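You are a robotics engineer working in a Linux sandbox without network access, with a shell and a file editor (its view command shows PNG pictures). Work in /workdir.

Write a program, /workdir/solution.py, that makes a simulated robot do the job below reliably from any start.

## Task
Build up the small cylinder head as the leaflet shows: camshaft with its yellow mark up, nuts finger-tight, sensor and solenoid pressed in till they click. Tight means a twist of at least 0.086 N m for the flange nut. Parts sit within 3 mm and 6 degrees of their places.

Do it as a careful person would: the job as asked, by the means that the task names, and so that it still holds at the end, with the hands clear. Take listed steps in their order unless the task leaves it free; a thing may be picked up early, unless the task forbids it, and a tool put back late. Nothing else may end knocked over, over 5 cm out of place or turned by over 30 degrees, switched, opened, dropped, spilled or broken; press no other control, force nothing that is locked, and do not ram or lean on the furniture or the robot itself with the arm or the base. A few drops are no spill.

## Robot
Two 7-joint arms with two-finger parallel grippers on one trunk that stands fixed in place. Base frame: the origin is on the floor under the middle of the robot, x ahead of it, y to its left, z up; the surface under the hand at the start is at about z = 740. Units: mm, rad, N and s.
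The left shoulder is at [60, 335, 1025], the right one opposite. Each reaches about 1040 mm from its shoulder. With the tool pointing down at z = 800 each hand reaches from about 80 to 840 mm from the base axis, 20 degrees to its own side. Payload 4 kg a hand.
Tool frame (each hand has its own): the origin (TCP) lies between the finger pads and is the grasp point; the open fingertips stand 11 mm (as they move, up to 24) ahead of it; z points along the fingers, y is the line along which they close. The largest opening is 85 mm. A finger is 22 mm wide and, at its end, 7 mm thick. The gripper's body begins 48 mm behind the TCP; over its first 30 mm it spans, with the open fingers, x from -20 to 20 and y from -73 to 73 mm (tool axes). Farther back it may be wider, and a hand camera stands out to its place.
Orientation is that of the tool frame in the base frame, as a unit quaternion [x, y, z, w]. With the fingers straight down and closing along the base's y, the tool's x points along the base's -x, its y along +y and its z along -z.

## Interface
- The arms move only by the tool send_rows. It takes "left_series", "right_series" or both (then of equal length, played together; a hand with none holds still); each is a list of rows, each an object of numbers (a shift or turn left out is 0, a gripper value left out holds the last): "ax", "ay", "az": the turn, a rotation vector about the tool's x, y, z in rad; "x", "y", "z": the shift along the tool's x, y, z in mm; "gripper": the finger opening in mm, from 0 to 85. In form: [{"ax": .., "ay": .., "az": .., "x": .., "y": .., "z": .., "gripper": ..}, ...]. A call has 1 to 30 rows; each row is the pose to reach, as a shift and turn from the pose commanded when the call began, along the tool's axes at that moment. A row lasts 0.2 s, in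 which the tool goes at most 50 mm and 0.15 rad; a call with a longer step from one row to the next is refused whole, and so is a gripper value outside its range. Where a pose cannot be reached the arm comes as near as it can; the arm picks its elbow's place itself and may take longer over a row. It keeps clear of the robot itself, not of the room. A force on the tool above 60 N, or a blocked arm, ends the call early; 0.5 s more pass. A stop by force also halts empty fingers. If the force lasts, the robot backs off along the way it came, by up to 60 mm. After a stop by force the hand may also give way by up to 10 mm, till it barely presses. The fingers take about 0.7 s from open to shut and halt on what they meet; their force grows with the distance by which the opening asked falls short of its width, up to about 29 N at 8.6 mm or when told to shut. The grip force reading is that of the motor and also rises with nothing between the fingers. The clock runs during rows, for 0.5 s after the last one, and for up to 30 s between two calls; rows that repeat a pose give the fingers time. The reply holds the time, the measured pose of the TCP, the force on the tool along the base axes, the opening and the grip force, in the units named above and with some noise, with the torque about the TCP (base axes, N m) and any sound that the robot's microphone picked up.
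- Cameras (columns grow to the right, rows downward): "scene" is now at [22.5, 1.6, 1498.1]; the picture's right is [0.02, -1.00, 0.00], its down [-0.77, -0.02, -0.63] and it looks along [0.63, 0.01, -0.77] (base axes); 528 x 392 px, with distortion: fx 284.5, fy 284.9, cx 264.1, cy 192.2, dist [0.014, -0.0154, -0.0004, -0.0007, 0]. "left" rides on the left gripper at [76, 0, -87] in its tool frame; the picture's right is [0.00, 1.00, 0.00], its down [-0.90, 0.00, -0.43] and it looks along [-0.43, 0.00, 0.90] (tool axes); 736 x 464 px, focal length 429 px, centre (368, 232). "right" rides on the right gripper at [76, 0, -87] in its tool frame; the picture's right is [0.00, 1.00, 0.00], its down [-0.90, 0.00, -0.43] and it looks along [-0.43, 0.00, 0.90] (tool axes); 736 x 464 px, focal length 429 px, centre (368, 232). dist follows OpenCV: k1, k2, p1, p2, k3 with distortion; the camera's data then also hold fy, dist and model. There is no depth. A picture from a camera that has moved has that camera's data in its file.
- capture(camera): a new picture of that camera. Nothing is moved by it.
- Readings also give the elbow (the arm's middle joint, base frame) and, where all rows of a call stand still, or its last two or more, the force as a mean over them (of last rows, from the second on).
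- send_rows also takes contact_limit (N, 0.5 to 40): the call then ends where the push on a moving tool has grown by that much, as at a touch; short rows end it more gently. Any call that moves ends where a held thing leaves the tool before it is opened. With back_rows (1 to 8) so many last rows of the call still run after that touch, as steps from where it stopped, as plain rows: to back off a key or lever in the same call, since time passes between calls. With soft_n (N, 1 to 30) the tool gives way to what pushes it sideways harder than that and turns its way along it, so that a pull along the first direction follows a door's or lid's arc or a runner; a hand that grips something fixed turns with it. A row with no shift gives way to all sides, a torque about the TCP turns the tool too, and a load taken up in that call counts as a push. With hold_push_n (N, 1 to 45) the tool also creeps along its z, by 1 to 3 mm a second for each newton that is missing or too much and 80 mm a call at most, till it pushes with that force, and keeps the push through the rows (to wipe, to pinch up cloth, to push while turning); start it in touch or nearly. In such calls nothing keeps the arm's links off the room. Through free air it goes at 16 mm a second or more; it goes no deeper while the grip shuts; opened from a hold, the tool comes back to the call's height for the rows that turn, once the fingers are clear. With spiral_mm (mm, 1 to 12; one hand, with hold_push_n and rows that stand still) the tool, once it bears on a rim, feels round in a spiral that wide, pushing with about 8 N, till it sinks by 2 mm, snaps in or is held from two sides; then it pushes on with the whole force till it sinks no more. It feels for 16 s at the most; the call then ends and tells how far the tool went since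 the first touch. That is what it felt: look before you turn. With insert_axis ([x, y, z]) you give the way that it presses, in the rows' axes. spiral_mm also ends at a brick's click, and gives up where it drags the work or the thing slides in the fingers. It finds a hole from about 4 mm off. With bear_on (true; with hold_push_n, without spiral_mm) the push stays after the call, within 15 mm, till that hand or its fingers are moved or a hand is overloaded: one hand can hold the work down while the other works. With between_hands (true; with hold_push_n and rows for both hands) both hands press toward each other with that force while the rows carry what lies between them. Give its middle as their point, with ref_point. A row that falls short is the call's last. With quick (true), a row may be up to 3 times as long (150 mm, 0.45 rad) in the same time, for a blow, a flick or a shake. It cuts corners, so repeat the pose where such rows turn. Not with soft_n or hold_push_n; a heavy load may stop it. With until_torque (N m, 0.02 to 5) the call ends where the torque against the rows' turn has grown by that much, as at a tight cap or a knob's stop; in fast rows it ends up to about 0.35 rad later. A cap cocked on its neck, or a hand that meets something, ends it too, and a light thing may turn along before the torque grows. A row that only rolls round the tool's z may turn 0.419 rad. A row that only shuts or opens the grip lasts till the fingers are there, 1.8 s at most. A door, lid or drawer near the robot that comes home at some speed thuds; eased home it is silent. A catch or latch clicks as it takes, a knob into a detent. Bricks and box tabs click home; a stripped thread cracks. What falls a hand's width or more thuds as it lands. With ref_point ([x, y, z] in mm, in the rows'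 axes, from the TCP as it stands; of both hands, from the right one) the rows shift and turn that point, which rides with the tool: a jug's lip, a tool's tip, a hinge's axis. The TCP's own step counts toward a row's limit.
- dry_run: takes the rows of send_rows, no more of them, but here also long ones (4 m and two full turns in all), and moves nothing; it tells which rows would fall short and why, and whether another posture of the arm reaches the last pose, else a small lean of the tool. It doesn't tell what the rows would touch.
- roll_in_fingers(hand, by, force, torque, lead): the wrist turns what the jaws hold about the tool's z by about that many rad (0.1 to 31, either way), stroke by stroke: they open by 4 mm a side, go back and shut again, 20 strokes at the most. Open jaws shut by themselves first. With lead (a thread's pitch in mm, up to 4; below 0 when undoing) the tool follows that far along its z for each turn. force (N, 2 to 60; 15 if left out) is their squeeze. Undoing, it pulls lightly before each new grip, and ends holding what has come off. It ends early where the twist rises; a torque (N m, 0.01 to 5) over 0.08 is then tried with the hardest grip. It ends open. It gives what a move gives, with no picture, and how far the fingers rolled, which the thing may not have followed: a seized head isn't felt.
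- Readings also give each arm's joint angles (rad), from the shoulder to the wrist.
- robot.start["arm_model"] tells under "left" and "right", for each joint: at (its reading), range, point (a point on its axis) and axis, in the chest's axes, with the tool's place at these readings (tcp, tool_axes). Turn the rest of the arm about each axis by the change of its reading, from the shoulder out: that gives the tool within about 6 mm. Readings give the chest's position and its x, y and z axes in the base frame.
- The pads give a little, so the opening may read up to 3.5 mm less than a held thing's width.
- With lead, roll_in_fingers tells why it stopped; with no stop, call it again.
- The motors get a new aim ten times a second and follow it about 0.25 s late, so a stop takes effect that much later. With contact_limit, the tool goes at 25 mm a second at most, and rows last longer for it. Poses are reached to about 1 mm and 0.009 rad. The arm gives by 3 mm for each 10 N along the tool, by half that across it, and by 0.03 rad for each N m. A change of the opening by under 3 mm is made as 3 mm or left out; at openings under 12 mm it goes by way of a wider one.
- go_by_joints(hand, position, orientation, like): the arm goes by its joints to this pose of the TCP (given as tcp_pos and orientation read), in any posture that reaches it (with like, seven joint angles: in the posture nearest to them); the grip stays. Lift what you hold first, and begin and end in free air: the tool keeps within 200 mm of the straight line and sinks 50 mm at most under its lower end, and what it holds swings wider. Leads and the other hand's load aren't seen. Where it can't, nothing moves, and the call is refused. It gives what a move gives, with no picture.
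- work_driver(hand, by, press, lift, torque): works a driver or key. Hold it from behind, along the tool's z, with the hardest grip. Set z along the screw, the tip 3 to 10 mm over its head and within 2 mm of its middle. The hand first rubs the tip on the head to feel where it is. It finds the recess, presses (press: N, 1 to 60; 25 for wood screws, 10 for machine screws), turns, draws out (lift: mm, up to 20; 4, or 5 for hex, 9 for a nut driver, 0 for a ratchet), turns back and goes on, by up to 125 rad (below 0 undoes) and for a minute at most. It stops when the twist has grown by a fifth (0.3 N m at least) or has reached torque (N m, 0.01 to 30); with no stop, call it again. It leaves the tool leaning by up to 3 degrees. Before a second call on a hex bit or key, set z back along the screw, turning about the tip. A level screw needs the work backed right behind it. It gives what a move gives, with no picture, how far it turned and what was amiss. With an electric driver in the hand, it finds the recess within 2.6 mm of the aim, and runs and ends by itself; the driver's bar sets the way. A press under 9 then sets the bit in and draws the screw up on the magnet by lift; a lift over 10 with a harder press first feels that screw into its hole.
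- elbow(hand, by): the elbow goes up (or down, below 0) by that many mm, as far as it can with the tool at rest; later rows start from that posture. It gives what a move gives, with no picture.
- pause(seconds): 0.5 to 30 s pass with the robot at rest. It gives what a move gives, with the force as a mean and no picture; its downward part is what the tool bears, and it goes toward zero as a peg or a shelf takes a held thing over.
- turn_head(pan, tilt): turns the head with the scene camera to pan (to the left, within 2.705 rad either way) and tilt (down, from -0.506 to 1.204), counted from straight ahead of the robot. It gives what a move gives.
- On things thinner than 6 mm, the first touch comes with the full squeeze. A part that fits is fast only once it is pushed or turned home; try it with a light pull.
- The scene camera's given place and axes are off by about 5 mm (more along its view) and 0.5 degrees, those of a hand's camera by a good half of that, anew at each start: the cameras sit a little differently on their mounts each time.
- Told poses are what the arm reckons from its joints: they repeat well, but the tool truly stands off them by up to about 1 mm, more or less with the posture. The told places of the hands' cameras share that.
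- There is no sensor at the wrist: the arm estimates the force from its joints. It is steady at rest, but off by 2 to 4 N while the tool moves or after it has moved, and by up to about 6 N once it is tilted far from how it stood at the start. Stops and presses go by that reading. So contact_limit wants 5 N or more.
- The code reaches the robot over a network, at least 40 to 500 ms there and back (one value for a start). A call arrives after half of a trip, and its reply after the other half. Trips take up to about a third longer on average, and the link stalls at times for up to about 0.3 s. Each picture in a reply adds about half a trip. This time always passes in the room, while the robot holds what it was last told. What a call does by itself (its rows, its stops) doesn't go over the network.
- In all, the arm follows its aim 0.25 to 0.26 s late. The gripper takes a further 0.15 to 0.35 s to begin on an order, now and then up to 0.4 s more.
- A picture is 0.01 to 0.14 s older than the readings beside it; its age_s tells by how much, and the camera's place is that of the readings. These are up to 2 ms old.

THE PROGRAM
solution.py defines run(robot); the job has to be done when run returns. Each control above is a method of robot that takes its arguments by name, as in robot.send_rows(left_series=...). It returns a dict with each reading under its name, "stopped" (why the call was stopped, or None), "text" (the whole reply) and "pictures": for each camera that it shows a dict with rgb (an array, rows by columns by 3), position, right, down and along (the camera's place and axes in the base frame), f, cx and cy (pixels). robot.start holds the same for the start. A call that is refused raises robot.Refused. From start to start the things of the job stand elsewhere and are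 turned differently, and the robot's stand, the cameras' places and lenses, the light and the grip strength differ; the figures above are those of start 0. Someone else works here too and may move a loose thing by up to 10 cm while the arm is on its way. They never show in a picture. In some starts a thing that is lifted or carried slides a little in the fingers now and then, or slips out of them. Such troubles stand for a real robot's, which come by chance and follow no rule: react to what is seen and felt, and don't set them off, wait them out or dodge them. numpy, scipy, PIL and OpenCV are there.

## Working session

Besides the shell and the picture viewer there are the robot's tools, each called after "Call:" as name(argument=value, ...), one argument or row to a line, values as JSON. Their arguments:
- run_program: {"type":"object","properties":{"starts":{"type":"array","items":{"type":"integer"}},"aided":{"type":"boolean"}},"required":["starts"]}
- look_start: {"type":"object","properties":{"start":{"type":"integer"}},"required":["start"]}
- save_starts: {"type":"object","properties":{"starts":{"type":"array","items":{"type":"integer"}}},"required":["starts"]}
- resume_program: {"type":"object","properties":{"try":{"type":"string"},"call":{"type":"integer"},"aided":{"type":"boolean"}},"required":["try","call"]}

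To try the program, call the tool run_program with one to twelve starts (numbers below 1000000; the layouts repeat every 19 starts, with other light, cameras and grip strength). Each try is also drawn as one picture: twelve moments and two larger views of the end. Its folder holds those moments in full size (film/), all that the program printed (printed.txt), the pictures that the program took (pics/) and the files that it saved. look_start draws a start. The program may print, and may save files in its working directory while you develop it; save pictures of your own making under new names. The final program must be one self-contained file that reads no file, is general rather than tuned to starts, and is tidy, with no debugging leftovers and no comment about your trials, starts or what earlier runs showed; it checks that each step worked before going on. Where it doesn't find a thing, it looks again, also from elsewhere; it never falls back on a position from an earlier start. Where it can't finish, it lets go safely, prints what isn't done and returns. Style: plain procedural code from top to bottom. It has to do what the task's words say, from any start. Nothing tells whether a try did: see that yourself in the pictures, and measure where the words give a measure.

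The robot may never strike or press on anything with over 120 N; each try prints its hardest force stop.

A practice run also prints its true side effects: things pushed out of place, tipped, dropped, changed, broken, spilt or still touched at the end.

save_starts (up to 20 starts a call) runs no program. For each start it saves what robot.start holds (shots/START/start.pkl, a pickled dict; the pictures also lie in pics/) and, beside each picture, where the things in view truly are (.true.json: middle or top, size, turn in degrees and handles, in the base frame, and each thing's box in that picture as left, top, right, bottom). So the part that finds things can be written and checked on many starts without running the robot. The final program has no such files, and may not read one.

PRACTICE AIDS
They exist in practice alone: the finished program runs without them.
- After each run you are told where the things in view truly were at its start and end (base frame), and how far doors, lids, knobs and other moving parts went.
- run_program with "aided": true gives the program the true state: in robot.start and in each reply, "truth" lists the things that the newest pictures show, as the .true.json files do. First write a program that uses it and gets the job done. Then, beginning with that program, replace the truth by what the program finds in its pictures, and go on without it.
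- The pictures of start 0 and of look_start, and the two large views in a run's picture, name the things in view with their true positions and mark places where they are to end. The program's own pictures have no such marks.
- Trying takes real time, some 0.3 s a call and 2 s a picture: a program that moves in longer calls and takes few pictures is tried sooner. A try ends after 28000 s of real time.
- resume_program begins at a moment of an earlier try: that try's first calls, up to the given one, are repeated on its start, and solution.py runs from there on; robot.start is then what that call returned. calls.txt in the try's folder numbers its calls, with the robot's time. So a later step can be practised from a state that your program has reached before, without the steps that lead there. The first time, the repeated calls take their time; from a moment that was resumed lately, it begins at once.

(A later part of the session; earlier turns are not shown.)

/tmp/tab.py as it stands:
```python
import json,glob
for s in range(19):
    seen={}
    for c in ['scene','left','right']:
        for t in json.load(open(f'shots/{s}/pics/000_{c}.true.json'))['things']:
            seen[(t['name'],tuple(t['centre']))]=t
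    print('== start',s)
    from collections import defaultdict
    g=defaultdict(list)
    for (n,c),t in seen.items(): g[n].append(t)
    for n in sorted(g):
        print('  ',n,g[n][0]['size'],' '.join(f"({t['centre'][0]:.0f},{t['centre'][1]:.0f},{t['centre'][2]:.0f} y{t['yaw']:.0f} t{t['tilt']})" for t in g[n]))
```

```bash
cd /workdir; python3 /tmp/tab.py; ls runs; ls runs/009*/ ; cat runs/009*/printed.txt | head -150
```

```text
== start 0
   bucket tappet [30.0, 30.0, 24.0] (604,-207,752 y-79 t0) (508,-107,752 y-90 t0) (559,-481,752 y-10 t0) (449,-309,752 y-23 t0)
   cam sensor [25.0, 25.0, 56.0] (813,-236,752 y34 t93)
   camshaft bearing cap [18.0, 66.0, 20.0] (609,449,750 y16 t0) (598,325,750 y151 t0)
   flange nut [17.0, 15.0, 12.0] (744,-150,746 y-52 t0) (524,-268,746 y-171 t0) (559,-178,746 y-172 t0) (436,-177,746 y21 t0)
   oil solenoid [25.0, 25.0, 68.0] (572,-103,752 y-152 t92)
   sensor stand [120.0, 50.0, 31.0] (660,-241,755 y-99 t0)
   short camshaft [230.0, 45.0, 42.0] (730,272,785 y-99 t0)
   small cylinder head [224.0, 132.0, 127.0] (582,38,804 y1 t0)
== start 1
   bucket tappet [30.0, 30.0, 24.0] (594,-18,752 y-108 t0) (756,-287,752 y-49 t0) (523,-100,752 y60 t0) (507,-45,752 y-15 t0)
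   cam sensor [25.0, 25.0, 56.0] (756,-19,752 y-92 t93)
   camshaft bearing cap [18.0, 66.0, 20.0] (462,347,750 y149 t0) (332,381,750 y-24 t0)
   camshaft rest [170.0, 70.0, 46.0] (545,423,763 y-81 t0)
   flange nut [17.0, 15.0, 12.0] (703,160,746 y-119 t0) (477,-349,746 y168 t0) (827,-141,746 y-46 t0) (633,-306,746 y-56 t0)
   oil solenoid [25.0, 25.0, 68.0] (411,-51,752 y123 t92)
   sensor stand [120.0, 50.0, 31.0] (682,-109,755 y-76 t0)
   short camshaft [230.0, 45.0, 42.0] (542,437,785 y-81 t0)
   small cylinder head [224.0, 132.0, 127.0] (508,156,804 y158 t0)
== start 2
   bucket tappet [30.0, 30.0, 24.0] (425,173,752 y-100 t0) (466,-364,752 y19 t0) (693,-231,752 y-156 t0) (401,-399,752 y25 t0)
   cam sensor [25.0, 25.0, 56.0] (683,-150,752 y59 t93)
   camshaft bearing cap [18.0, 66.0, 20.0] (348,342,750 y19 t0) (479,107,750 y-54 t0)
   camshaft rest [170.0, 70.0, 46.0] (559,333,763 y-103 t0)
   flange nut [17.0, 15.0, 12.0] (547,-487,746 y31 t0) (534,-317,746 y-147 t0) (737,-313,746 y5 t0) (566,-229,746 y-143 t0)
   oil solenoid [25.0, 25.0, 68.0] (483,-251,752 y141 t92)
   sensor stand [120.0, 50.0, 31.0] (621,-248,755 y-85 t0)
   short camshaft [230.0, 45.0, 42.0] (562,348,785 y-103 t0)
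   small cylinder head [224.0, 132.0, 127.0] (488,-51,804 y-1 t0)
== start 3
   bucket tappet [30.0, 30.0, 24.0] (334,-19,752 y-114 t0) (302,-75,752 y-149 t0) (368,-171,752 y88 t0) (390,92,752 y103 t0)
   cam sensor [25.0, 25.0, 56.0] (559,-293,752 y52 t93)
   camshaft bearing cap [18.0, 66.0, 20.0] (308,285,750 y138 t0) (411,179,750 y1 t0)
   camshaft rest [170.0, 70.0, 46.0] (535,375,763 y-61 t0)
   flange nut [17.0, 15.0, 12.0] (508,-56,746 y105 t0) (618,36,746 y128 t0) (598,-77,746 y-4 t0) (462,-120,746 y104 t0)
   oil solenoid [25.0, 25.0, 68.0] (385,-76,752 y79 t92)
   sensor stand [120.0, 50.0, 31.0] (540,-148,755 y-90 t0)
   short camshaft [230.0, 45.0, 42.0] (528,388,785 y-61 t0)
   small cylinder head [224.0, 132.0, 127.0] (511,130,804 y-93 t0)
== start 4
   bucket tappet [30.0, 30.0, 24.0] (381,203,752 y59 t0) (288,-319,752 y-157 t0) (539,-112,752 y-13 t0) (363,-133,752 y59 t0)
   cam sensor [25.0, 25.0, 56.0] (637,-297,752 y-141 t93)
   camshaft bearing cap [18.0, 66.0, 20.0] (451,273,750 y-12 t0) (372,69,750 y-127 t0)
   camshaft rest [170.0, 70.0, 46.0] (530,322,763 y-96 t0)
   flange nut [17.0, 15.0, 12.0] (414,-450,746 y-48 t0) (516,-302,746 y-143 t0) (601,-99,746 y-165 t0) (374,-26,746 y101 t0)
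   oil solenoid [25.0, 25.0, 68.0] (442,-203,752 y-122 t92)
   sensor stand [120.0, 50.0, 31.0] (532,-215,755 y-99 t0)
   short camshaft [230.0, 45.0, 42.0] (532,337,785 y-96 t0)
   small cylinder head [224.0, 132.0, 127.0] (524,81,804 y-94 t0)
== start 5
   bucket tappet [30.0, 30.0, 24.0] (458,-189,752 y170 t0) (359,-17,752 y79 t0) (298,-297,752 y124 t0) (418,-57,752 y132 t0)
   cam sensor [25.0, 25.0, 56.0] (395,-139,752 y58 t93)
   camshaft bearing cap [18.0, 66.0, 20.0] (347,177,750 y131 t0) (384,413,750 y129 t0)
   camshaft rest [170.0, 70.0, 46.0] (579,401,763 y-88 t0)
   flange nut [17.0, 15.0, 12.0] (562,-84,746 y-107 t0) (406,183,746 y-162 t0) (390,-304,746 y-121 t0) (423,-5,746 y-97 t0)
   oil solenoid [25.0, 25.0, 68.0] (326,-215,752 y65 t92)
   sensor stand [120.0, 50.0, 31.0] (530,-168,755 y-94 t0)
   short camshaft [230.0, 45.0, 42.0] (578,416,785 y-88 t0)
   small cylinder head [224.0, 132.0, 127.0] (542,146,804 y-110 t0)
== start 6
   bucket tappet [30.0, 30.0, 24.0] (376,202,752 y92 t0) (444,-269,752 y164 t0) (469,-436,752 y-163 t0) (469,-199,752 y-51 t0)
   cam sensor [25.0, 25.0, 56.0] (359,120,752 y15 t93)
   camshaft bearing cap [18.0, 66.0, 20.0] (391,290,750 y123 t0) (369,454,750 y-61 t0)
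   camshaft rest [170.0, 70.0, 46.0] (513,402,763 y-82 t0)
   flange nut [17.0, 15.0, 12.0] (586,218,746 y69 t0) (390,-296,746 y72 t0) (369,6,746 y-172 t0) (446,-129,746 y55 t0)
   leaflet [420.0, 254.0, 218.0] (767,105,849 y-84 t0)
   oil solenoid [25.0, 25.0, 68.0] (696,-302,752 y-62 t92)
   short camshaft [230.0, 45.0, 42.0] (511,417,785 y-82 t0)
   small cylinder head [224.0, 132.0, 127.0] (495,105,804 y96 t0)
== start 7
   bucket tappet [30.0, 30.0, 24.0] (498,-135,752 y104 t0) (439,109,752 y11 t0) (685,-286,752 y-149 t0) (425,-149,752 y-88 t0)
   cam sensor [25.0, 25.0, 56.0] (472,-320,752 y-167 t93)
   camshaft bearing cap [18.0, 66.0, 20.0] (520,360,750 y165 t0) (616,346,750 y148 t0)
   camshaft rest [170.0, 70.0, 46.0] (757,335,763 y-91 t0)
   flange nut [17.0, 15.0, 12.0] (362,-78,746 y57 t0) (421,-236,746 y-103 t0) (529,-353,746 y15 t0) (689,-110,746 y-106 t0)
   oil solenoid [25.0, 25.0, 68.0] (715,24,752 y-11 t92)
   sensor stand [120.0, 50.0, 31.0] (600,-194,755 y-103 t0)
   short camshaft [230.0, 45.0, 42.0] (757,350,785 y-91 t0)
   small cylinder head [224.0, 132.0, 127.0] (569,74,804 y-117 t0)
== start 8
   bucket tappet [30.0, 30.0, 24.0] (517,-77,752 y-89 t0) (735,-88,752 y16 t0) (695,-376,752 y170 t0) (628,-183,752 y-174 t0)
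   cam sensor [25.0, 25.0, 56.0] (843,-220,752 y-59 t93)
   camshaft bearing cap [18.0, 66.0, 20.0] (484,407,750 y177 t0) (431,124,750 y-53 t0)
   camshaft rest [170.0, 70.0, 46.0] (585,294,763 y-76 t0)
   flange nut [17.0, 15.0, 12.0] (618,-128,746 y-158 t0) (574,-149,746 y102 t0) (535,-161,746 y-147 t0) (688,-258,746 y-34 t0)
   oil solenoid [25.0, 25.0, 68.0] (694,-475,752 y-165 t92)
   sensor stand [120.0, 50.0, 31.0] (762,-239,755 y-76 t0)
   short camshaft [230.0, 45.0, 42.0] (582,309,785 y-76 t0)
   small cylinder head [224.0, 132.0, 127.0] (628,49,804 y111 t0)
== start 9
   bucket tappet [30.0, 30.0, 24.0] (534,4,752 y-175 t0) (810,-8,752 y71 t0) (787,-256,752 y-2 t0) (681,-222,752 y-133 t0)
   cam sensor [25.0, 25.0, 56.0] (544,-223,752 y122 t93)
   camshaft bearing cap [18.0, 66.0, 20.0] (698,195,750 y129 t0) (454,400,750 y-74 t0)
   camshaft rest [170.0, 70.0, 46.0] (647,326,763 y-90 t0)
   flange nut [17.0, 15.0, 12.0] (650,132,746 y68 t0) (606,23,746 y155 t0) (554,-91,746 y79 t0) (493,-95,746 y-157 t0)
   oil solenoid [25.0, 25.0, 68.0] (574,-135,752 y105 t92)
   short camshaft [230.0, 45.0, 42.0] (647,341,785 y-90 t0)
   small cylinder head [224.0, 132.0, 127.0] (502,241,804 y99 t0)
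== start 10
   bucket tappet [30.0, 30.0, 24.0] (544,-166,752 y127 t0) (791,-140,752 y169 t0) (702,-126,752 y-9 t0) (453,-86,752 y150 t0)
   cam sensor [25.0, 25.0, 56.0] (418,-277,752 y-160 t93)
   camshaft bearing cap [18.0, 66.0, 20.0] (561,255,750 y90 t0) (467,376,750 y-175 t0)
   flange nut [17.0, 15.0, 12.0] (553,-258,746 y47 t0) (504,1,746 y129 t0) (357,-97,746 y-171 t0)
   oil solenoid [25.0, 25.0, 68.0] (573,-91,752 y-148 t92)
   sensor stand [120.0, 50.0, 31.0] (618,-156,755 y-90 t0)
   short camshaft [230.0, 45.0, 42.0] (605,454,785 y-82 t0)
   small cylinder head [224.0, 132.0, 127.0] (556,127,804 y177 t0)
== start 11
   bucket tappet [30.0, 30.0, 24.0] (353,184,752 y160 t0) (536,-350,752 y-90 t0) (625,-262,752 y31 t0) (464,-407,752 y-46 t0)
   cam sensor [25.0, 25.0, 56.0] (304,-100,752 y110 t93)
   camshaft bearing cap [18.0, 66.0, 20.0] (356,51,750 y29 t0) (586,157,750 y96 t0)
   flange nut [17.0, 15.0, 12.0] (487,-306,746 y155 t0) (405,-337,746 y47 t0) (431,-266,746 y-147 t0) (586,-422,746 y77 t0)
   leaflet [420.0, 254.0, 218.0] (794,49,849 y-85 t0)
   oil solenoid [25.0, 25.0, 68.0] (511,-514,752 y-24 t92)
   sensor stand [120.0, 50.0, 31.0] (560,-243,755 y-86 t0)
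   short camshaft [230.0, 45.0, 42.0] (405,339,785 y-119 t0)
   small cylinder head [224.0, 132.0, 127.0] (495,-17,804 y-80 t0)
== start 12
   bucket tappet [30.0, 30.0, 24.0] (481,-166,752 y-120 t0) (364,-88,752 y116 t0) (595,-300,752 y-115 t0) (449,-83,752 y-11 t0)
   cam sensor [25.0, 25.0, 56.0] (399,17,752 y124 t93)
   camshaft bearing cap [18.0, 66.0, 20.0] (685,255,750 y-106 t0) (537,406,750 y13 t0)
   camshaft rest [170.0, 70.0, 46.0] (717,402,763 y-103 t0)
   flange nut [17.0, 15.0, 12.0] (648,-80,746 y92 t0) (527,171,746 y170 t0) (420,-182,746 y109 t0) (332,-241,746 y-3 t0)
   oil solenoid [25.0, 25.0, 68.0] (490,114,752 y53 t92)
   sensor stand [120.0, 50.0, 31.0] (577,-156,755 y-104 t0)
   short camshaft [230.0, 45.0, 42.0] (721,417,785 y-103 t0)
   small cylinder head [224.0, 132.0, 127.0] (613,90,804 y80 t0)
== start 13
   bucket tappet [30.0, 30.0, 24.0] (785,-331,752 y-142 t0) (478,-343,752 y-26 t0) (561,-205,752 y-178 t0) (496,-154,752 y-136 t0)
   cam sensor [25.0, 25.0, 56.0] (421,-207,752 y-83 t93)
   camshaft bearing cap [18.0, 66.0, 20.0] (597,186,750 y121 t0) (409,-18,750 y-86 t0)
   camshaft rest [170.0, 70.0, 46.0] (505,216,763 y-86 t0)
   flange nut [17.0, 15.0, 12.0] (450,-271,746 y-13 t0) (476,-59,746 y-8 t0) (616,-426,746 y-87 t0) (532,-482,746 y-154 t0)
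   oil solenoid [25.0, 25.0, 68.0] (604,-295,758 y42 t92)
   sensor stand [120.0, 50.0, 31.0] (622,-300,755 y-101 t0)
   short camshaft [230.0, 45.0, 42.0] (504,231,785 y-86 t0)
   small cylinder head [224.0, 132.0, 127.0] (604,-36,804 y-76 t0)
== start 14
   bucket tappet [30.0, 30.0, 24.0] (689,11,752 y120 t0) (622,-53,752 y57 t0) (619,-315,752 y135 t0) (733,-191,752 y-116 t0)
   cam sensor [25.0, 25.0, 56.0] (762,-42,753 y61 t95)
   camshaft bearing cap [18.0, 66.0, 20.0] (462,385,750 y-151 t0) (507,309,750 y95 t0)
   flange nut [17.0, 15.0, 12.0] (708,-313,746 y122 t0) (551,-307,746 y-4 t0) (888,-213,746 y-165 t0) (689,-69,746 y116 t0)
   oil solenoid [25.0, 25.0, 68.0] (787,135,752 y12 t92)
   short camshaft [230.0, 45.0, 42.0] (694,450,785 y-94 t0)
   small cylinder head [224.0, 132.0, 127.0] (607,159,804 y-135 t0)
== start 15
   bucket tappet [30.0, 30.0, 24.0] (330,-106,752 y-52 t0) (367,144,752 y-94 t0) (349,-306,752 y124 t0) (460,-171,752 y84 t0)
   cam sensor [25.0, 25.0, 56.0] (389,-34,752 y103 t93)
   camshaft bearing cap [18.0, 66.0, 20.0] (284,337,750 y25 t0) (662,344,750 y-176 t0)
   camshaft rest [170.0, 70.0, 46.0] (405,403,763 y-106 t0)
   flange nut [17.0, 15.0, 12.0] (471,-261,746 y72 t0) (443,-113,746 y21 t0) (584,-313,746 y-154 t0) (581,-157,746 y-127 t0)
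   oil solenoid [25.0, 25.0, 68.0] (584,-37,752 y12 t92)
   sensor stand [120.0, 50.0, 31.0] (520,-174,755 y-91 t0)
   short camshaft [230.0, 45.0, 42.0] (409,417,785 y-106 t0)
   small cylinder head [224.0, 132.0, 127.0] (474,125,804 y85 t0)
== start 16
   bucket tappet [30.0, 30.0, 24.0] (419,-12,752 y-177 t0) (727,-297,752 y-84 t0) (541,-315,752 y43 t0) (446,-362,752 y-140 t0)
   cam sensor [25.0, 25.0, 56.0] (530,-224,752 y-10 t93)
   camshaft bearing cap [18.0, 66.0, 20.0] (676,354,750 y136 t0) (595,159,750 y-142 t0)
   camshaft rest [170.0, 70.0, 46.0] (449,279,763 y-90 t0)
   flange nut [17.0, 15.0, 12.0] (714,-206,746 y97 t0) (435,-317,746 y-144 t0) (664,-100,746 y-9 t0) (695,-422,746 y97 t0)
   oil solenoid [25.0, 25.0, 68.0] (481,-234,752 y111 t92)
   sensor stand [120.0, 50.0, 31.0] (648,-284,755 y-83 t0)
   short camshaft [230.0, 45.0, 42.0] (449,294,785 y-90 t0)
   small cylinder head [224.0, 132.0, 127.0] (533,-32,804 y-78 t0)
== start 17
   bucket tappet [30.0, 30.0, 24.0] (649,0,752 y74 t0) (392,130,752 y-75 t0) (358,-251,752 y-141 t0) (566,-437,752 y-23 t0)
   cam sensor [25.0, 25.0, 56.0] (598,-189,758 y-92 t93)
   camshaft bearing cap [18.0, 66.0, 20.0] (498,248,750 y7 t0) (548,449,750 y-173 t0)
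   flange nut [17.0, 15.0, 12.0] (431,19,746 y-84 t0) (504,-97,746 y130 t0) (637,-47,746 y111 t0) (358,-202,746 y-49 t0)
   oil solenoid [25.0, 25.0, 68.0] (483,-261,752 y-78 t92)
   sensor stand [120.0, 50.0, 31.0] (611,-185,755 y-98 t0)
   short camshaft [230.0, 45.0, 42.0] (619,376,785 y-93 t0)
   small cylinder head [224.0, 132.0, 127.0] (545,65,804 y-92 t0)
== start 18
   bucket tappet [30.0, 30.0, 24.0] (563,-155,752 y-150 t0) (503,-178,752 y71 t0) (505,-377,752 y129 t0) (673,-324,752 y-147 t0)
   cam sensor [25.0, 25.0, 56.0] (709,161,752 y-74 t93)
   camshaft bearing cap [18.0, 66.0, 20.0] (489,327,750 y-94 t0) (501,465,750 y34 t0)
   camshaft rest [170.0, 70.0, 46.0] (616,366,763 y-82 t0)
   flange nut [17.0, 15.0, 12.0] (619,-96,746 y32 t0) (636,-132,746 y-69 t0) (525,-88,746 y124 t0) (836,-284,746 y-51 t0)
   oil solenoid [25.0, 25.0, 68.0] (527,-290,752 y-6 t92)
   sensor stand [120.0, 50.0, 31.0] (711,-198,755 y-82 t0)
   short camshaft [230.0, 45.0, 42.0] (614,381,785 y-82 t0)
   small cylinder head [224.0, 132.0, 127.0] (566,85,804 y77 t0)
002_start1
003_start0
004_start0
005_start0
006_start0
007_start1
007_start5
008_start13
008_start17
008_start26
008_start29
008_start31
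008_start35
009_start2
calls.txt
film
film.png
pics
printed.txt
shots.pkl
solution.py
       shot 0 left
  17.7    things
       shot 1 left
       shot 2 left
       shot 3 left
  36.5 calibrated left [-0.59 -0.83 1.58] [-0.09 0 0.18] head [488.07 -51.6 739.71] -0.63 views [0.09 0.07 -0.07 0.05 -0.14 0.08 -0.14 0.07 -0.05]
  36.5 score 0.77
       shot 4 left
  42.7    things
       shot 5 left
  49.0    things cam[562 347]0.56 cap[349 342]0.50 cap[479 107]0.66 tap[425 174]0.39
       shot 6 right
       shot 7 right
       shot 8 right
  73.9 calibrated right [0.48 -2.61 1.75] [0.26 0.18 0.04] head [488.75 -50.33 739.38] -0.45 views [-0.19 -0.09 -0.11 0.04 0.36 0.18 0.16 -0.27 -0.13]
  73.9 score 0.86
       shot 9 right
  81.0    things sta[622 -247]0.62 sen[683 -149]0.52 tap[694 -230]0.76 nut[738 -312]0.73 nut[566 -229]0.80 nut[535 -317]0.82
       shot 10 right
  87.9    things sol[481 -247]0.34 tap[468 -363]0.73 tap[403 -398]0.49 nut[536 -316]0.73 nut[567 -228]0.70 nut[549 -487]0.82
       shot 11 right
  98.2    things sta[622 -247]0.51 sen[683 -149]0.53 tap[694 -230]0.69 nut[737 -312]0.81 nut[566 -229]0.83
  98.2 PLAN tappet 2 right seat
       shot 12 right
 109.0    hover [-0.88 0.82 0.09] <[-1.03 -0.62 0.09] [0.11 -0.01 -0.01]> 0.65
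 113.3    settled <[0.32 -0.69 0.9] [-0.02 0.11 0.06]>
 115.3    felt <[0.12 0.4 -0] [-0.02 0.11 0.06]> p=[693.8 -229.2 778.5] F=[-1.4 -0.5 0.4] T=[0.13 -0.18 0.2] gap=44.5 gf=0.1
 116.7    shut p=[693.8 -229.2 778.5] F=[-1.4 -0.5 0.4] T=[0.12 -0.17 0.22] gap=0.0 gf=35.1
       shot 13 right
 129.4    things tap[467 -365]0.68 tap[402 -399]0.47 nut[536 -317]0.66 nut[548 -488]0.72
 129.4 PLAN tappet 2 right seat
       shot 14 right
 140.8    hover [0.2 0.24 0] <[0.02 -0.31 0] [0.1 -0.01 0]> 0.42
 143.1    settled <[0.02 -0.3 0.02] [0.09 -0.1 -0.04]>
 145.1    felt <[0.3 -0 0.02] [0.09 -0.1 -0.04]> p=[402.7 -399 778.3] F=[-0.7 -1.2 -0.2] T=[0.17 -0.01 0.2] gap=44.5 gf=0.0
 146.4    shut p=[402.7 -399 778.5] F=[-0.7 -1.3 0] T=[0.17 -0.01 0.21] gap=30.1 gf=44.0
       shot 15 right
 154.8    held <[1.71 0 -1.44] [0 1.13 -0]> in tool [-1.71 0 1.44] 0.73
 154.8    head <[-0.37 -0.11 0.36] [-0.01 -0.06 0.01]> 0.72
 156.2    settled <[-0.19 -0.14 -0.05] [-0.08 -0.09 0.01]>
       shot 16 right
 156.2    held <[0.36 -0 -0.33] [-0 -0.26 0.01]> in tool [-0.36 -0 0.34] 0.7
 156.2    head <[0.1 -0.1 0.3] [0.05 -0.03 -0]> 0.7
 159.3    settled <[-0.38 0.79 0.55] [-0.04 0.08 0]>
 162.7    felt <[-0.8 0.2 -0.45] [0.42 -0.15 0.01]> p=[409.6 -36.2 837.7] F=[-4 -1.8 1.8] T=[0.16 0.09 0.1] gap=30.1 gf=43.5
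 162.7    short of seat -1.53
       shot 17 right
       shot 18 right
       shot 19 right
 174.7    things sol[483 -251]0.47 tap[467 -364]0.52 nut[548 -487]0.83 nut[535 -316]0.73 nut[566 -228]0.68
 174.7 PLAN tappet 2 right seat
       shot 20 right
 181.2    hover [0.56 -1.09 0.06] <[-1.03 0.66 0.06] [-0.02 -0.01 0.01]> 0.47
 185.5    settled <[-0.07 0.54 0.28] [0.1 0.14 0.4]>
 187.4    felt <[-0 0.04 -0.12] [0.1 -0.15 -0.27]> p=[467.5 -364.7 778.5] F=[-1 -0.2 0.8] T=[0 -0.05 0.23] gap=44.5 gf=0.0
 189.3    shut p=[467.6 -364.8 778.8] F=[-0.7 -0.2 0.9] T=[-0.01 -0.02 0.21] gap=30.1 gf=43.8
       shot 21 right
 196.9    held <[1.44 -0.12 -0.73] [0 -2.04 0.1]> in tool [-1.43 -0.13 0.73] 0.47
 196.9    head <[0.22 0.05 -0.38] [-0.03 -0.03 -0.01]> 0.74
 200.3    settled <[-0.05 0.2 0.09] [-0.09 0.13 0.17]>
       shot 22 right
 200.3    held <[0.08 0.04 -0.07] [0.01 -0.07 0.08]> in tool [-0.08 0.04 0.07] 0.66
 200.3    head <[-0.01 0.13 0.04] [-0 0 -0.01]> 0.67
 203.4    settled <[-0.04 -0.37 -0.61] [0.47 0.06 0.08]>
 207.0    felt <[-0.23 0.03 -1.02] [-0.1 0.06 -0.02]> p=[459.5 -36.2 837.3] F=[-3.4 -0.7 0.9] T=[0 -0.29 0.09] gap=30.1 gf=43.8
 207.0    short of seat -0.99
       shot 23 right
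       shot 24 right
       shot 25 right
 216.5    things sta[623 -247]0.51 sen[683 -149]0.52 tap[681 -286]0.54 nut[738 -312]0.82 nut[566 -229]0.85
       shot 26 right
 221.9    things sta[623 -247]0.49 sen[683 -149]0.53 tap[681 -286]0.64 nut[737 -312]0.73 nut[566 -229]0.86 nut[535 -317]0.77
 221.9 PLAN tappet 2 right seat
       shot 27 right
 229.5    hover [0.26 0.25 0.13] <[-0.36 0.01 0.13] [-0.01 -0.01 0]> 0.47
 233.9    settled <[0.06 -0.22 0.82] [0.11 0.01 0]>
 235.9    felt <[0.28 0.84 -0.08] [0.11 0.01 0]> p=[682.1 -286.4 778.6] F=[-1.2 -1.3 0.1] T=[0.18 -0.15 0.01] gap=44.8 gf=0.0
 237.6    shut p=[682.1 -286.4 779.1] F=[-1.9 -0.9 -1] T=[0.15 -0.27 -0.03] gap=30.1 gf=44.0
       shot 28 right
 246.9    held <[0.94 -0.03 -1.59] [0 1.73 -0.04]> in tool [-0.94 -0.03 1.59] 0.57
 246.9    head <[0.12 -0.58 -0.1] [0.05 -0.01 0.01]> 0.73
 251.2    settled <[0.21 0.32 0] [0.54 0.44 -0.43]>
       shot 29 right
 251.2    held <[0.4 0.02 -0.43] [-0 -0.2 0]> in tool [-0.38 0.02 0.44] 0.63
 251.2    head <[0.13 0.2 0.08] [0.01 -0.02 0]> 0.73
 254.5    settled <[0.03 -0.46 -0.86] [-0.03 0.1 0.02]>
 258.1    felt <[-0.44 -0.05 0.25] [-0.03 -0.13 0.01]> p=[520 -36.9 837.5] F=[-4.5 -1.4 0.8] T=[0.07 -0.12 0.15] gap=30.1 gf=44.0
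 258.1    short of seat -2.24
       shot 30 right
       shot 31 right
       shot 32 left
 274.9    things cap[479 106]0.69 tap[425 173]0.45
 274.9 PLAN tappet 2.02 left seat
       shot 33 left
 283.8    hover [0.14 -0.24 0.01] <[-0.28 0 0.01] [0 -0.01 0]> 0.45
 288.0    settled <[0.93 0.02 -0.03] [0 -0.13 -0.21]>
 290.2    felt <[-0.65 0.37 0.47] [0 -0.13 -0.21]> p=[424.5 173 777.9] F=[0.4 -1.1 -1.1] T=[0.17 0.13 0.09] gap=43.9 gf=0.0
 291.4    shut p=[424.8 173.4 778.4] F=[-0.1 -2.2 -2.5] T=[0.2 0.04 0.09] gap=30.1 gf=44.1
       shot 34 left
 299.9    held <[1.14 0.02 -1.01] [0.01 1.35 0]> in tool [-1.14 0.01 1.01] 0.4
 299.9    head <[-0.98 -0.78 0.28] [-0.2 -0.01 -0.03]> 0.63
 304.2    settled <[-0.29 0.16 1.04] [-0.24 -0.05 0.13]>
       shot 35 left
 304.2    held <[-0.06 -0.03 -0.1] [0 0.23 -0.04]> in tool [0.06 -0.03 0.1] 0.58
 304.2    head <[0.25 0.03 0.24] [-0.05 0 -0.02]> 0.6
 307.4    settled <[-0.49 -0.34 -0.24] [-0.3 0.3 0.07]>
 310.8    felt <[-0.17 0.55 0.06] [0.27 -0.39 0.07]> p=[570.2 -38.7 836.9] F=[-1.4 -1 -0.7] T=[0.23 0.25 0.08] gap=30.1 gf=43.7
 310.8    short of seat -2.04
       shot 36 left
       shot 37 left
       shot 38 left
 320.9    things cam[562 347]0.53
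 320.9 PLAN camshaft 0.03 left seat
       shot 39 left
 331.5    hover [0.34 0.03 -0.29] <[-0.29 -0.32 -0.1] [-0 0.01 0.04]> 0.52
 335.8    settled <[-0.82 -0.44 0.47] [-0.44 -0.28 -0.36]>
 337.8    felt <[0.6 0.88 0.17] [0.04 0.15 0.18]> p=[559.6 338.4 798.4] F=[0.4 -0.6 0.8] T=[0.17 0.19 0.06] gap=37.6 gf=0.1
 338.9    shut p=[560.1 338.5 798.8] F=[0 -0.2 1] T=[0.12 0.09 0.04] gap=23.6 gf=43.9
       shot 40 left
 351.2    held <[0.15 0 0.22] [-0 0.12 -0.02]> in tool [0.22 0 -0.15] 0.39
 351.2    head <[-0.14 -0.19 -0.13] [0.03 0.01 0]> 0.73
 355.5    settled <[-0.4 0.42 0.33] [0.3 -0.18 -0.14]>
       shot 41 left
 355.5    held <[0 0 0] [-0 0.01 -0.03]> in tool [0 0 -0] 0.39
 355.5    head <[-0.12 -0.01 0.02] [-0.02 -0 -0]> 0.74
 358.7    settled <[-0.69 -0.58 0.75] [0.32 -0.29 -0.14]>
 363.0    felt <[0.43 0.4 -1.35] [-0.02 0.05 0.32]> p=[482.4 -38 852.6] F=[-0.6 0.3 -2.3] T=[0.09 -0.07 -0.04] gap=23.6 gf=43.2
 363.0    short of seat -0.64
       shot 42 left
       shot 43 left
       shot 44 left
 372.5    things cap[479 107]0.65
 372.5 PLAN cap 0.63 left seat
       shot 45 left
 380.3    hover [0.26 -0.44 0.4] <[-0.51 0.06 0.4] [-0.3 -0.01 0]> 0.74
 384.6    settled <[0.35 -0.24 0.86] [-0.02 0.01 0.26]>
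 386.6    felt <[-0.62 0.41 -0.04] [0.08 -0.19 -0.36]> p=[478.7 106.5 763.1] F=[1.3 -1.6 0.3] T=[0.28 0.3 0.09] gap=80.5 gf=0.0
 388.4    shut p=[478.7 106.3 763.6] F=[1.5 -1.6 0.2] T=[0.27 0.35 0.12] gap=66.4 gf=43.3
       shot 46 left
 397.0    held <[-0.12 0.04 -0.77] [-0.1 0.67 -0.05]> in tool [0.12 0.04 0.77] 0.44
 397.0    head <[-0.07 -0.12 0.2] [-0.01 -0 -0.01]> 0.69
 401.4    settled <[-0.58 -0.18 -0.16] [-0.27 -0.27 0.18]>
       shot 47 left
 401.4    held <[-0.03 0 -0.1] [-0.01 0.6 -0.05]> in tool [0.04 0 0.1] 0.47
 401.4    head <[0.05 -0.17 -0.17] [-0.01 0.01 -0.02]> 0.73
 404.5    settled <[0.04 0.12 0.26] [-0.16 0.34 0.25]>
 410.1    felt <[0.2 0.23 -1.74] [0.3 -0 0.14]> p=[432.9 -37.3 862.5] F=[0.1 -0.3 2.9] T=[0.03 0 0.04] gap=66.4 gf=42.8
 410.1    short of seat -0.26
       shot 48 left
       shot 49 left
```

```bash
cd /workdir; sed -n 150,420p runs/009*/printed.txt | cut -c1-260 | grep -v "^       shot" | grep -v settled
```

```text
 423.6    things cap[348 342]0.61
 423.6 PLAN cap 0.73 left seat
 435.2    hover [0.09 -0.61 0.26] <[0.11 0.6 0.26] [-0.05 -0 -0]> 0.62
 441.5    felt <[-0.03 -0.2 0.11] [0.19 0 -0]> p=[348.4 341.5 762.8] F=[1.7 -1.2 0.4] T=[0.2 0.29 0.04] gap=79.9 gf=0.1
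 443.2    shut p=[348.7 341.2 763.2] F=[2 -0.5 -0.2] T=[0.09 0.34 0.04] gap=66.4 gf=43.9
 452.5    held <[-0.42 0.04 -0.93] [0.09 1.32 -0.08]> in tool [0.42 0.04 0.93] 0.47
 452.5    head <[0 0.57 0.27] [0.01 0.03 -0.01]> 0.66
 456.8    held <[0.03 -0.01 -0.05] [-0.08 0.04 -0.05]> in tool [-0.03 -0.01 0.05] 0.47
 456.8    head <[0.07 0.02 -0.12] [-0.01 0.04 -0.01]> 0.66
 465.5    felt <[-0.23 0.68 -1.5] [0.09 0.25 -0.24]> p=[543.1 -38.4 862.5] F=[-0.7 -0.3 2.4] T=[0.15 0.1 0.04] gap=66.4 gf=43.7
 465.5    short of seat -0.49
 483.7    things nut[548 -487]0.68 nut[737 -312]0.77
 483.7 PLAN nut 2 right seat
 493.4    hover [-0.28 -0.31 0.08] <[0.41 -0.08 0.08] [0.83 0 0]> 0.82
 499.9    felt <[0.95 0.13 -0.64] [0.17 -0.21 0.12]> p=[548.4 -486.6 768.3] F=[-2 -0.8 -0.2] T=[0.12 -0.35 0.17] gap=26.8 gf=0.0
 501.3    shut p=[548.2 -486.6 768.3] F=[-2 -1 -0.7] T=[0.14 -0.35 0.15] gap=12.8 gf=43.0
 508.8    held <[-0.34 -0.01 0.25] [0.02 -0.27 0.01]> in tool [0.34 -0.01 -0.25] 0.62
 508.8    head <[0.6 1.26 -0.87] [0.17 0.05 0.05]> 0.78
 513.3    held <[-0.07 -0 0.14] [0.02 -0.1 0]> in tool [0.07 -0 -0.14] 0.66
 513.3    head <[-0.17 -0.17 -0.27] [-0.02 0.03 0.04]> 0.79
 518.4    reply right stopped in row 6 (right hand): the force on the tool changed by as much as was asked; the commanded pose now lies on the row's line, as far along as the tool got | stopped in row 6 (right hand): the force on the tool changed by as much as
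 518.4    felt <[-0.08 -0.33 -10.74] [0.4 0.1 -0.2]> p=[433.1 -60.3 894.7] F=[-1 -0.2 0.9] T=[0.13 -0.1 0.1] gap=12.8 gf=43.5
 518.4    short of seat 8.74
 583.0    reply right None | fingers rolled: 17.977 | strokes: 6 p=[434.3 -60.8 892.1] F=[-1.4 0.2 -0.8] T=[-0.09 -0.17 0.06] gap=20.0 gf=0.0
 583.0    rolled <[-1.41 -0.51 -6.16] [-49.42 -0.46 -0.43]> time: 583.0
left_tcp_pos: [330.0, 539.7, 1029.9]
left_orientation: [0.95, 0.295, 0.095, -0.029]
left_force: [0.8, -1.8, -0.2]
left_mean force: [0.74, -1.79, -0.14]
left_wrist_torque: [0.22, 0.1, 0.11]
left_finger_gap: 79.9
left_grip_force: 0.0
left_joint angles: [-2.159, 0.183, -1.637, 1.939, 0.229, 1.025, -0.164]
left_elbow: [11.0, 382.3, 1440.0]
right_tcp_pos: [434.3, -60.8, 892.1]
right_orientation: [-0.29, 0.957, 0.009, 0.001]
right_force: [-1.4, 0.2, -0.8]
right_mean force: [-1.58, 0.18, -0.82]
right_wrist_torque: [-0.09, -0.17, 0.06]
right_finger_gap: 20.0
right_grip_force: 0.0
right_joint angles: [1.059, 0.579, 0.682, 1.719, -0.447, 0.995, -2.759]
right_elbow: [180.1, -130.0, 1375.0]
chest position: [0.1, -0.2, 1024.9]
chest axes: [[1.0, 0.0, 0.0], [0.0, 1.0, 0.0], [0.0, 0.0, 1.0]]
head pan, tilt: [0.01, 0.969]
fingers rolled: 17.977
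strokes: 6
 655.6    reply right None | fingers rolled: 16.232 | strokes: 6 p=[434.1 -61.3 890.8] F=[-1.8 -1.3 -0.3] T=[0.15 -0.25 0.06] gap=20.0 gf=0.0
 655.6    rolled <[-1.36 -1.05 -4.86] [-18.8 -0.46 -0.72]> time: 655.6
left_tcp_pos: [330.0, 539.7, 1029.9]
left_orientation: [0.95, 0.295, 0.095, -0.029]
left_force: [1.3, -1.6, -0.5]
left_mean force: [1.32, -1.64, -0.48]
left_wrist_torque: [0.22, 0.3, 0.06]
left_finger_gap: 79.9
left_grip_force: 0.0
left_joint angles: [-2.159, 0.183, -1.637, 1.939, 0.229, 1.025, -0.164]
left_elbow: [11.0, 382.3, 1440.0]
right_tcp_pos: [434.1, -61.3, 890.8]
right_orientation: [-0.027, 1.0, 0.01, 0.001]
right_force: [-1.8, -1.3, -0.3]
right_mean force: [-1.76, -1.33, -0.4]
right_wrist_torque: [0.15, -0.25, 0.06]
right_finger_gap: 20.0
right_grip_force: 0.0
right_joint angles: [1.257, 0.703, 1.054, 1.735, -0.702, 1.115, -3.063]
right_elbow: [153.0, -69.9, 1341.8]
chest position: [0.1, -0.2, 1024.9]
chest axes: [[1.0, 0.0, 0.0], [0.0, 1.0, 0.0], [0.0, 0.0, 1.0]]
head pan, tilt: [0.01, 0.969]
fingers rolled: 16.232
strokes: 6
 690.5    reply right the twist at the wrist rose to the torque asked for | fingers rolled: 3.368 | strokes: 4 | stopped: the twist at the wrist rose to the torque asked for p=[433.8 -61.1 890.7] F=[-2.6 -1.7 -0.4] T=[0.23 -0.3 0.04] gap=20.0 gf=0.1
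 690.5    rolled <[-1.02 -0.94 -4.75] [-167.11 -0.07 1.08]> time: 690.5
left_tcp_pos: [330.0, 539.7, 1029.9]
left_orientation: [0.95, 0.295, 0.095, -0.029]
left_force: [0.8, -1.1, -0.7]
left_mean force: [0.84, -1.11, -0.76]
left_wrist_torque: [0.14, 0.15, 0.1]
left_finger_gap: 79.9
left_grip_force: 0.1
left_joint angles: [-2.159, 0.183, -1.637, 1.939, 0.229, 1.025, -0.164]
left_elbow: [11.0, 382.3, 1440.0]
right_tcp_pos: [433.8, -61.1, 890.7]
right_orientation: [0.969, -0.247, -0.002, -0.012]
right_force: [-2.6, -1.7, -0.4]
right_mean force: [-2.27, -1.62, -0.45]
right_wrist_torque: [0.23, -0.3, 0.04]
right_finger_gap: 20.0
right_grip_force: 0.1
right_joint angles: [0.826, 0.52, 0.321, 1.723, -0.223, 0.918, -0.911]
right_elbow: [207.1, -179.1, 1389.2]
chest position: [0.1, -0.2, 1024.9]
chest axes: [[1.0, 0.0, 0.0], [0.0, 1.0, 0.0], [0.0, 0.0, 1.0]]
head pan, tilt: [0.01, 0.969]
fingers rolled: 3.368
strokes: 4
stopped: the twist at the wrist rose to the torque asked for
 701.9    things sta[621 -247]0.53 sol[483 -251]0.51 nut[535 -316]0.66 nut[566 -228]0.68
 701.9 PLAN nut 2 right seat
 710.4    hover [-0.27 -0.35 0.1] <[0.44 -0.06 0.1] [1.7 0 0]> 0.82
 717.8    felt <[0.61 -1.3 0.38] [0.07 -0.36 0.08]> p=[533.9 -315.4 767.3] F=[-0.1 -2.1 1.2] T=[0.41 0.11 0.16] gap=27.2 gf=0.1
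 719.2    shut p=[535 -315.5 767.8] F=[-1.6 -2 0.2] T=[0.35 -0.08 0.06] gap=12.8 gf=44.0
 730.9    held <[-0.38 -0.04 0.72] [0.01 -0.04 -0]> in tool [0.38 -0.04 -0.72] 0.29
 730.9    head <[0.55 -0.04 0.18] [0.03 -0.03 -0.01]> 0.74
 735.1    held <[-0.5 -0 0.59] [0.01 0.43 -0.02]> in tool [0.49 -0 -0.6] 0.37
 735.1    head <[-0.47 -0.45 0.18] [-0.02 0 -0.01]> 0.74
 740.0    reply right stopped in row 5 (right hand): the force on the tool changed by as much as was asked; the commanded pose now lies on the row's line, as far along as the tool got | stopped in row 5 (right hand): the force on the tool changed by as much as
 740.0    felt <[0.09 -0.15 -11.15] [0.06 -0.44 0.17]> p=[434.3 -12.5 894] F=[-1.2 -2.1 1.4] T=[0.37 -0.11 0.15] gap=12.8 gf=43.9
 740.0    short of seat 9.16
 801.5    reply right None | fingers rolled: 14.835 | strokes: 6 p=[434.7 -12.7 891.4] F=[-3.3 -2.6 -0.5] T=[0.42 -0.48 0.13] gap=20.0 gf=0.0
 801.5    rolled <[0.6 -0.18 -6.56] [130.43 -0.55 -0.23]> time: 801.5
left_tcp_pos: [330.0, 539.7, 1029.9]
left_orientation: [0.95, 0.295, 0.095, -0.029]
left_force: [-0.3, -1.6, 0.2]
left_mean force: [-0.18, -1.49, 0.3]
left_wrist_torque: [0.28, 0.13, 0.05]
left_finger_gap: 79.9
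left_grip_force: 0.2
left_joint angles: [-2.159, 0.183, -1.637, 1.939, 0.229, 1.025, -0.164]
left_elbow: [11.0, 382.3, 1440.0]
right_tcp_pos: [434.7, -12.7, 891.4]
right_orientation: [-0.165, 0.986, 0.007, -0.001]
right_force: [-3.3, -2.6, -0.5]
right_mean force: [-3.29, -2.61, -0.48]
right_wrist_torque: [0.42, -0.48, 0.13]
right_finger_gap: 20.0
right_grip_force: 0.0
right_joint angles: [1.157, 0.661, 0.757, 1.611, -0.517, 1.072, -3.061]
right_elbow: [172.0, -93.2, 1354.0]
chest position: [0.1, -0.2, 1024.9]
chest axes: [[1.0, 0.0, 0.0], [0.0, 1.0, 0.0], [0.0, 0.0, 1.0]]
head pan, tilt: [0.01, 0.969]
fingers rolled: 14.835
strokes: 6
 873.0    reply right None | fingers rolled: 15.708 | strokes: 6 p=[435.1 -12.6 889.4] F=[-2 -1.3 0.2] T=[0.13 -0.21 0.08] gap=20.0 gf=0.0
 873.0    rolled <[0.92 -0.48 -4.57] [130.54 -0.95 -0.51]> time: 873.0
left_tcp_pos: [330.0, 539.7, 1029.9]
left_orientation: [0.95, 0.295, 0.095, -0.029]
left_force: [0.8, -1.7, -1.9]
left_mean force: [0.65, -1.72, -1.86]
left_wrist_torque: [0.31, 0.11, 0.03]
left_finger_gap: 79.9
left_grip_force: 0.0
left_joint angles: [-2.159, 0.183, -1.637, 1.939, 0.229, 1.025, -0.164]
left_elbow: [11.0, 382.3, 1440.0]
right_tcp_pos: [435.1, -12.6, 889.4]
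right_orientation: [-0.164, 0.986, 0.01, 0.002]
right_force: [-2.0, -1.3, 0.2]
right_mean force: [-1.9, -1.41, 0.17]
right_wrist_torque: [0.13, -0.21, 0.08]
right_finger_gap: 20.0
right_grip_force: 0.0
right_joint angles: [1.15, 0.658, 0.747, 1.623, -0.52, 1.054, -3.06]
right_elbow: [173.0, -95.0, 1355.1]
chest position: [0.1, -0.2, 1024.9]
chest axes: [[1.0, 0.0, 0.0], [0.0, 1.0, 0.0], [0.0, 0.0, 1.0]]
head pan, tilt: [0.01, 0.969]
fingers rolled: 15.708
strokes: 6
 922.9    reply right the twist at the wrist rose to the torque asked for | fingers rolled: 6.964 | strokes: 5 | stopped: the twist at the wrist rose to the torque asked for p=[433.7 -13 888.9] F=[-0.7 -0.5 -1.6] T=[0.02 -0.14 0.15] gap=20.0 gf=0.0
 922.9    rolled <[-0.07 0.58 -4.05] [-48.65 0.51 0.71]> time: 922.9
left_tcp_pos: [330.0, 539.7, 1029.9]
left_orientation: [0.95, 0.295, 0.095, -0.029]
left_force: [0.7, -1.5, -1.1]
left_mean force: [0.82, -1.58, -1.12]
left_wrist_torque: [0.28, 0.08, -0.08]
left_finger_gap: 79.9
left_grip_force: 0.0
left_joint angles: [-2.159, 0.183, -1.637, 1.939, 0.229, 1.025, -0.164]
left_elbow: [11.0, 382.3, 1440.0]
right_tcp_pos: [433.7, -13.0, 888.9]
right_orientation: [0.987, 0.157, -0.002, -0.011]
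right_force: [-0.7, -0.5, -1.6]
right_mean force: [-0.79, -0.35, -1.65]
right_wrist_torque: [0.02, -0.14, 0.15]
right_finger_gap: 20.0
right_grip_force: 0.0
right_joint angles: [0.628, 0.581, -0.093, 1.599, 0.037, 0.955, -0.41]
right_elbow: [249.0, -199.0, 1377.2]
chest position: [0.1, -0.2, 1024.9]
chest axes: [[1.0, 0.0, 0.0], [0.0, 1.0, 0.0], [0.0, 0.0, 1.0]]
head pan, tilt: [0.01, 0.969]
fingers rolled: 6.964
strokes: 5
stopped: the twist at the wrist rose to the torque asked for
 932.2    things sta[622 -247]0.50 sol[484 -251]0.41 sen[683 -149]0.47 nut[566 -229]0.62 nut[737 -312]0.74
 932.2 PLAN nut 2 right seat
 939.1    hover [-0.35 -0.17 0.11] <[0.36 0.16 0.11] [3.68 0 -0]> 0.84
 946.2    felt <[0.53 -0.1 -0.32] [-0 0.22 -0.02]> p=[566.5 -228.6 768] F=[-2.9 -0.6 0] T=[0.09 -0.29 0.18] gap=27.2 gf=0.1
 947.3    shut p=[566.5 -228.6 768.4] F=[-3 -0.7 0.2] T=[0.12 -0.33 0.17] gap=13.1 gf=43.4
 956.5    held <[-0.43 -0.07 0.56] [-0.01 0.16 -0.01]> in tool [0.43 -0.07 -0.56] 0.46
 956.5    head <[-0.13 -0.2 -0.08] [0.16 0.03 -0.04]> 0.72
 960.9    held <[-0.54 0.07 0.67] [-0.04 0.38 -0.01]> in tool [0.54 0.07 -0.66] 0.49
 960.9    head <[-0.15 -0.13 0.02] [0.04 0.02 -0.03]> 0.7
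 966.3    reply right stopped in row 7 (right hand): the force on the tool changed by as much as was asked; the commanded pose now lies on the row's line, as far along as the tool got | stopped in row 7 (right hand): the force on the tool changed by as much as
 966.3    felt <[0.3 -0.2 -11.11] [-0.12 -0.16 0.19]> p=[543.5 -61.2 894.6] F=[-1 -1.4 0] T=[0.2 -0.05 0.11] gap=13.1 gf=43.8
 966.3    short of seat 9.1
1026.5    reply right None | fingers rolled: 14.312 | strokes: 6 p=[543.5 -61.7 892.7] F=[-3.3 -1.7 -1.2] T=[0.22 -0.43 -0.04] gap=20.0 gf=0.0
1026.5    rolled <[0.74 0.04 -7.21] [100.08 -1.02 -0.3]> time: 1026.5
left_tcp_pos: [330.0, 539.7, 1029.9]
left_orientation: [0.95, 0.295, 0.095, -0.029]
left_force: [0.1, -1.7, -1.4]
left_mean force: [0.15, -1.7, -1.39]
left_wrist_torque: [0.3, 0.01, 0.02]
left_finger_gap: 79.9
left_grip_force: 0.1
left_joint angles: [-2.159, 0.183, -1.637, 1.939, 0.229, 1.025, -0.164]
left_elbow: [11.0, 382.3, 1440.0]
right_tcp_pos: [543.5, -61.7, 892.7]
right_orientation: [-0.171, 0.985, 0.005, 0.007]
right_force: [-3.3, -1.7, -1.2]
right_mean force: [-3.27, -1.8, -1.04]
right_wrist_torque: [0.22, -0.43, -0.04]
right_finger_gap: 20.0
right_grip_force: 0.0
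right_joint angles: [0.852, 0.752, 0.644, 1.377, -0.475, 1.148, -2.948]
right_elbow: [255.8, -115.8, 1328.9]
chest position: [0.1, -0.2, 1024.9]
chest axes: [[1.0, 0.0, 0.0], [0.0, 1.0, 0.0], [0.0, 0.0, 1.0]]
head pan, tilt: [0.01, 0.969]
fingers rolled: 14.312
strokes: 6
1098.0    reply right None | fingers rolled: 15.708 | strokes: 6 p=[542.5 -61.9 890.1] F=[-2.6 -2.8 -0.6] T=[0.39 -0.25 0.04] gap=21.2 gf=0.0
1098.0    rolled <[0.42 1.01 -4.6] [100.3 -1.31 0.68]> time: 1098.0
left_tcp_pos: [330.0, 539.7, 1029.9]
left_orientation: [0.95, 0.295, 0.095, -0.029]
```

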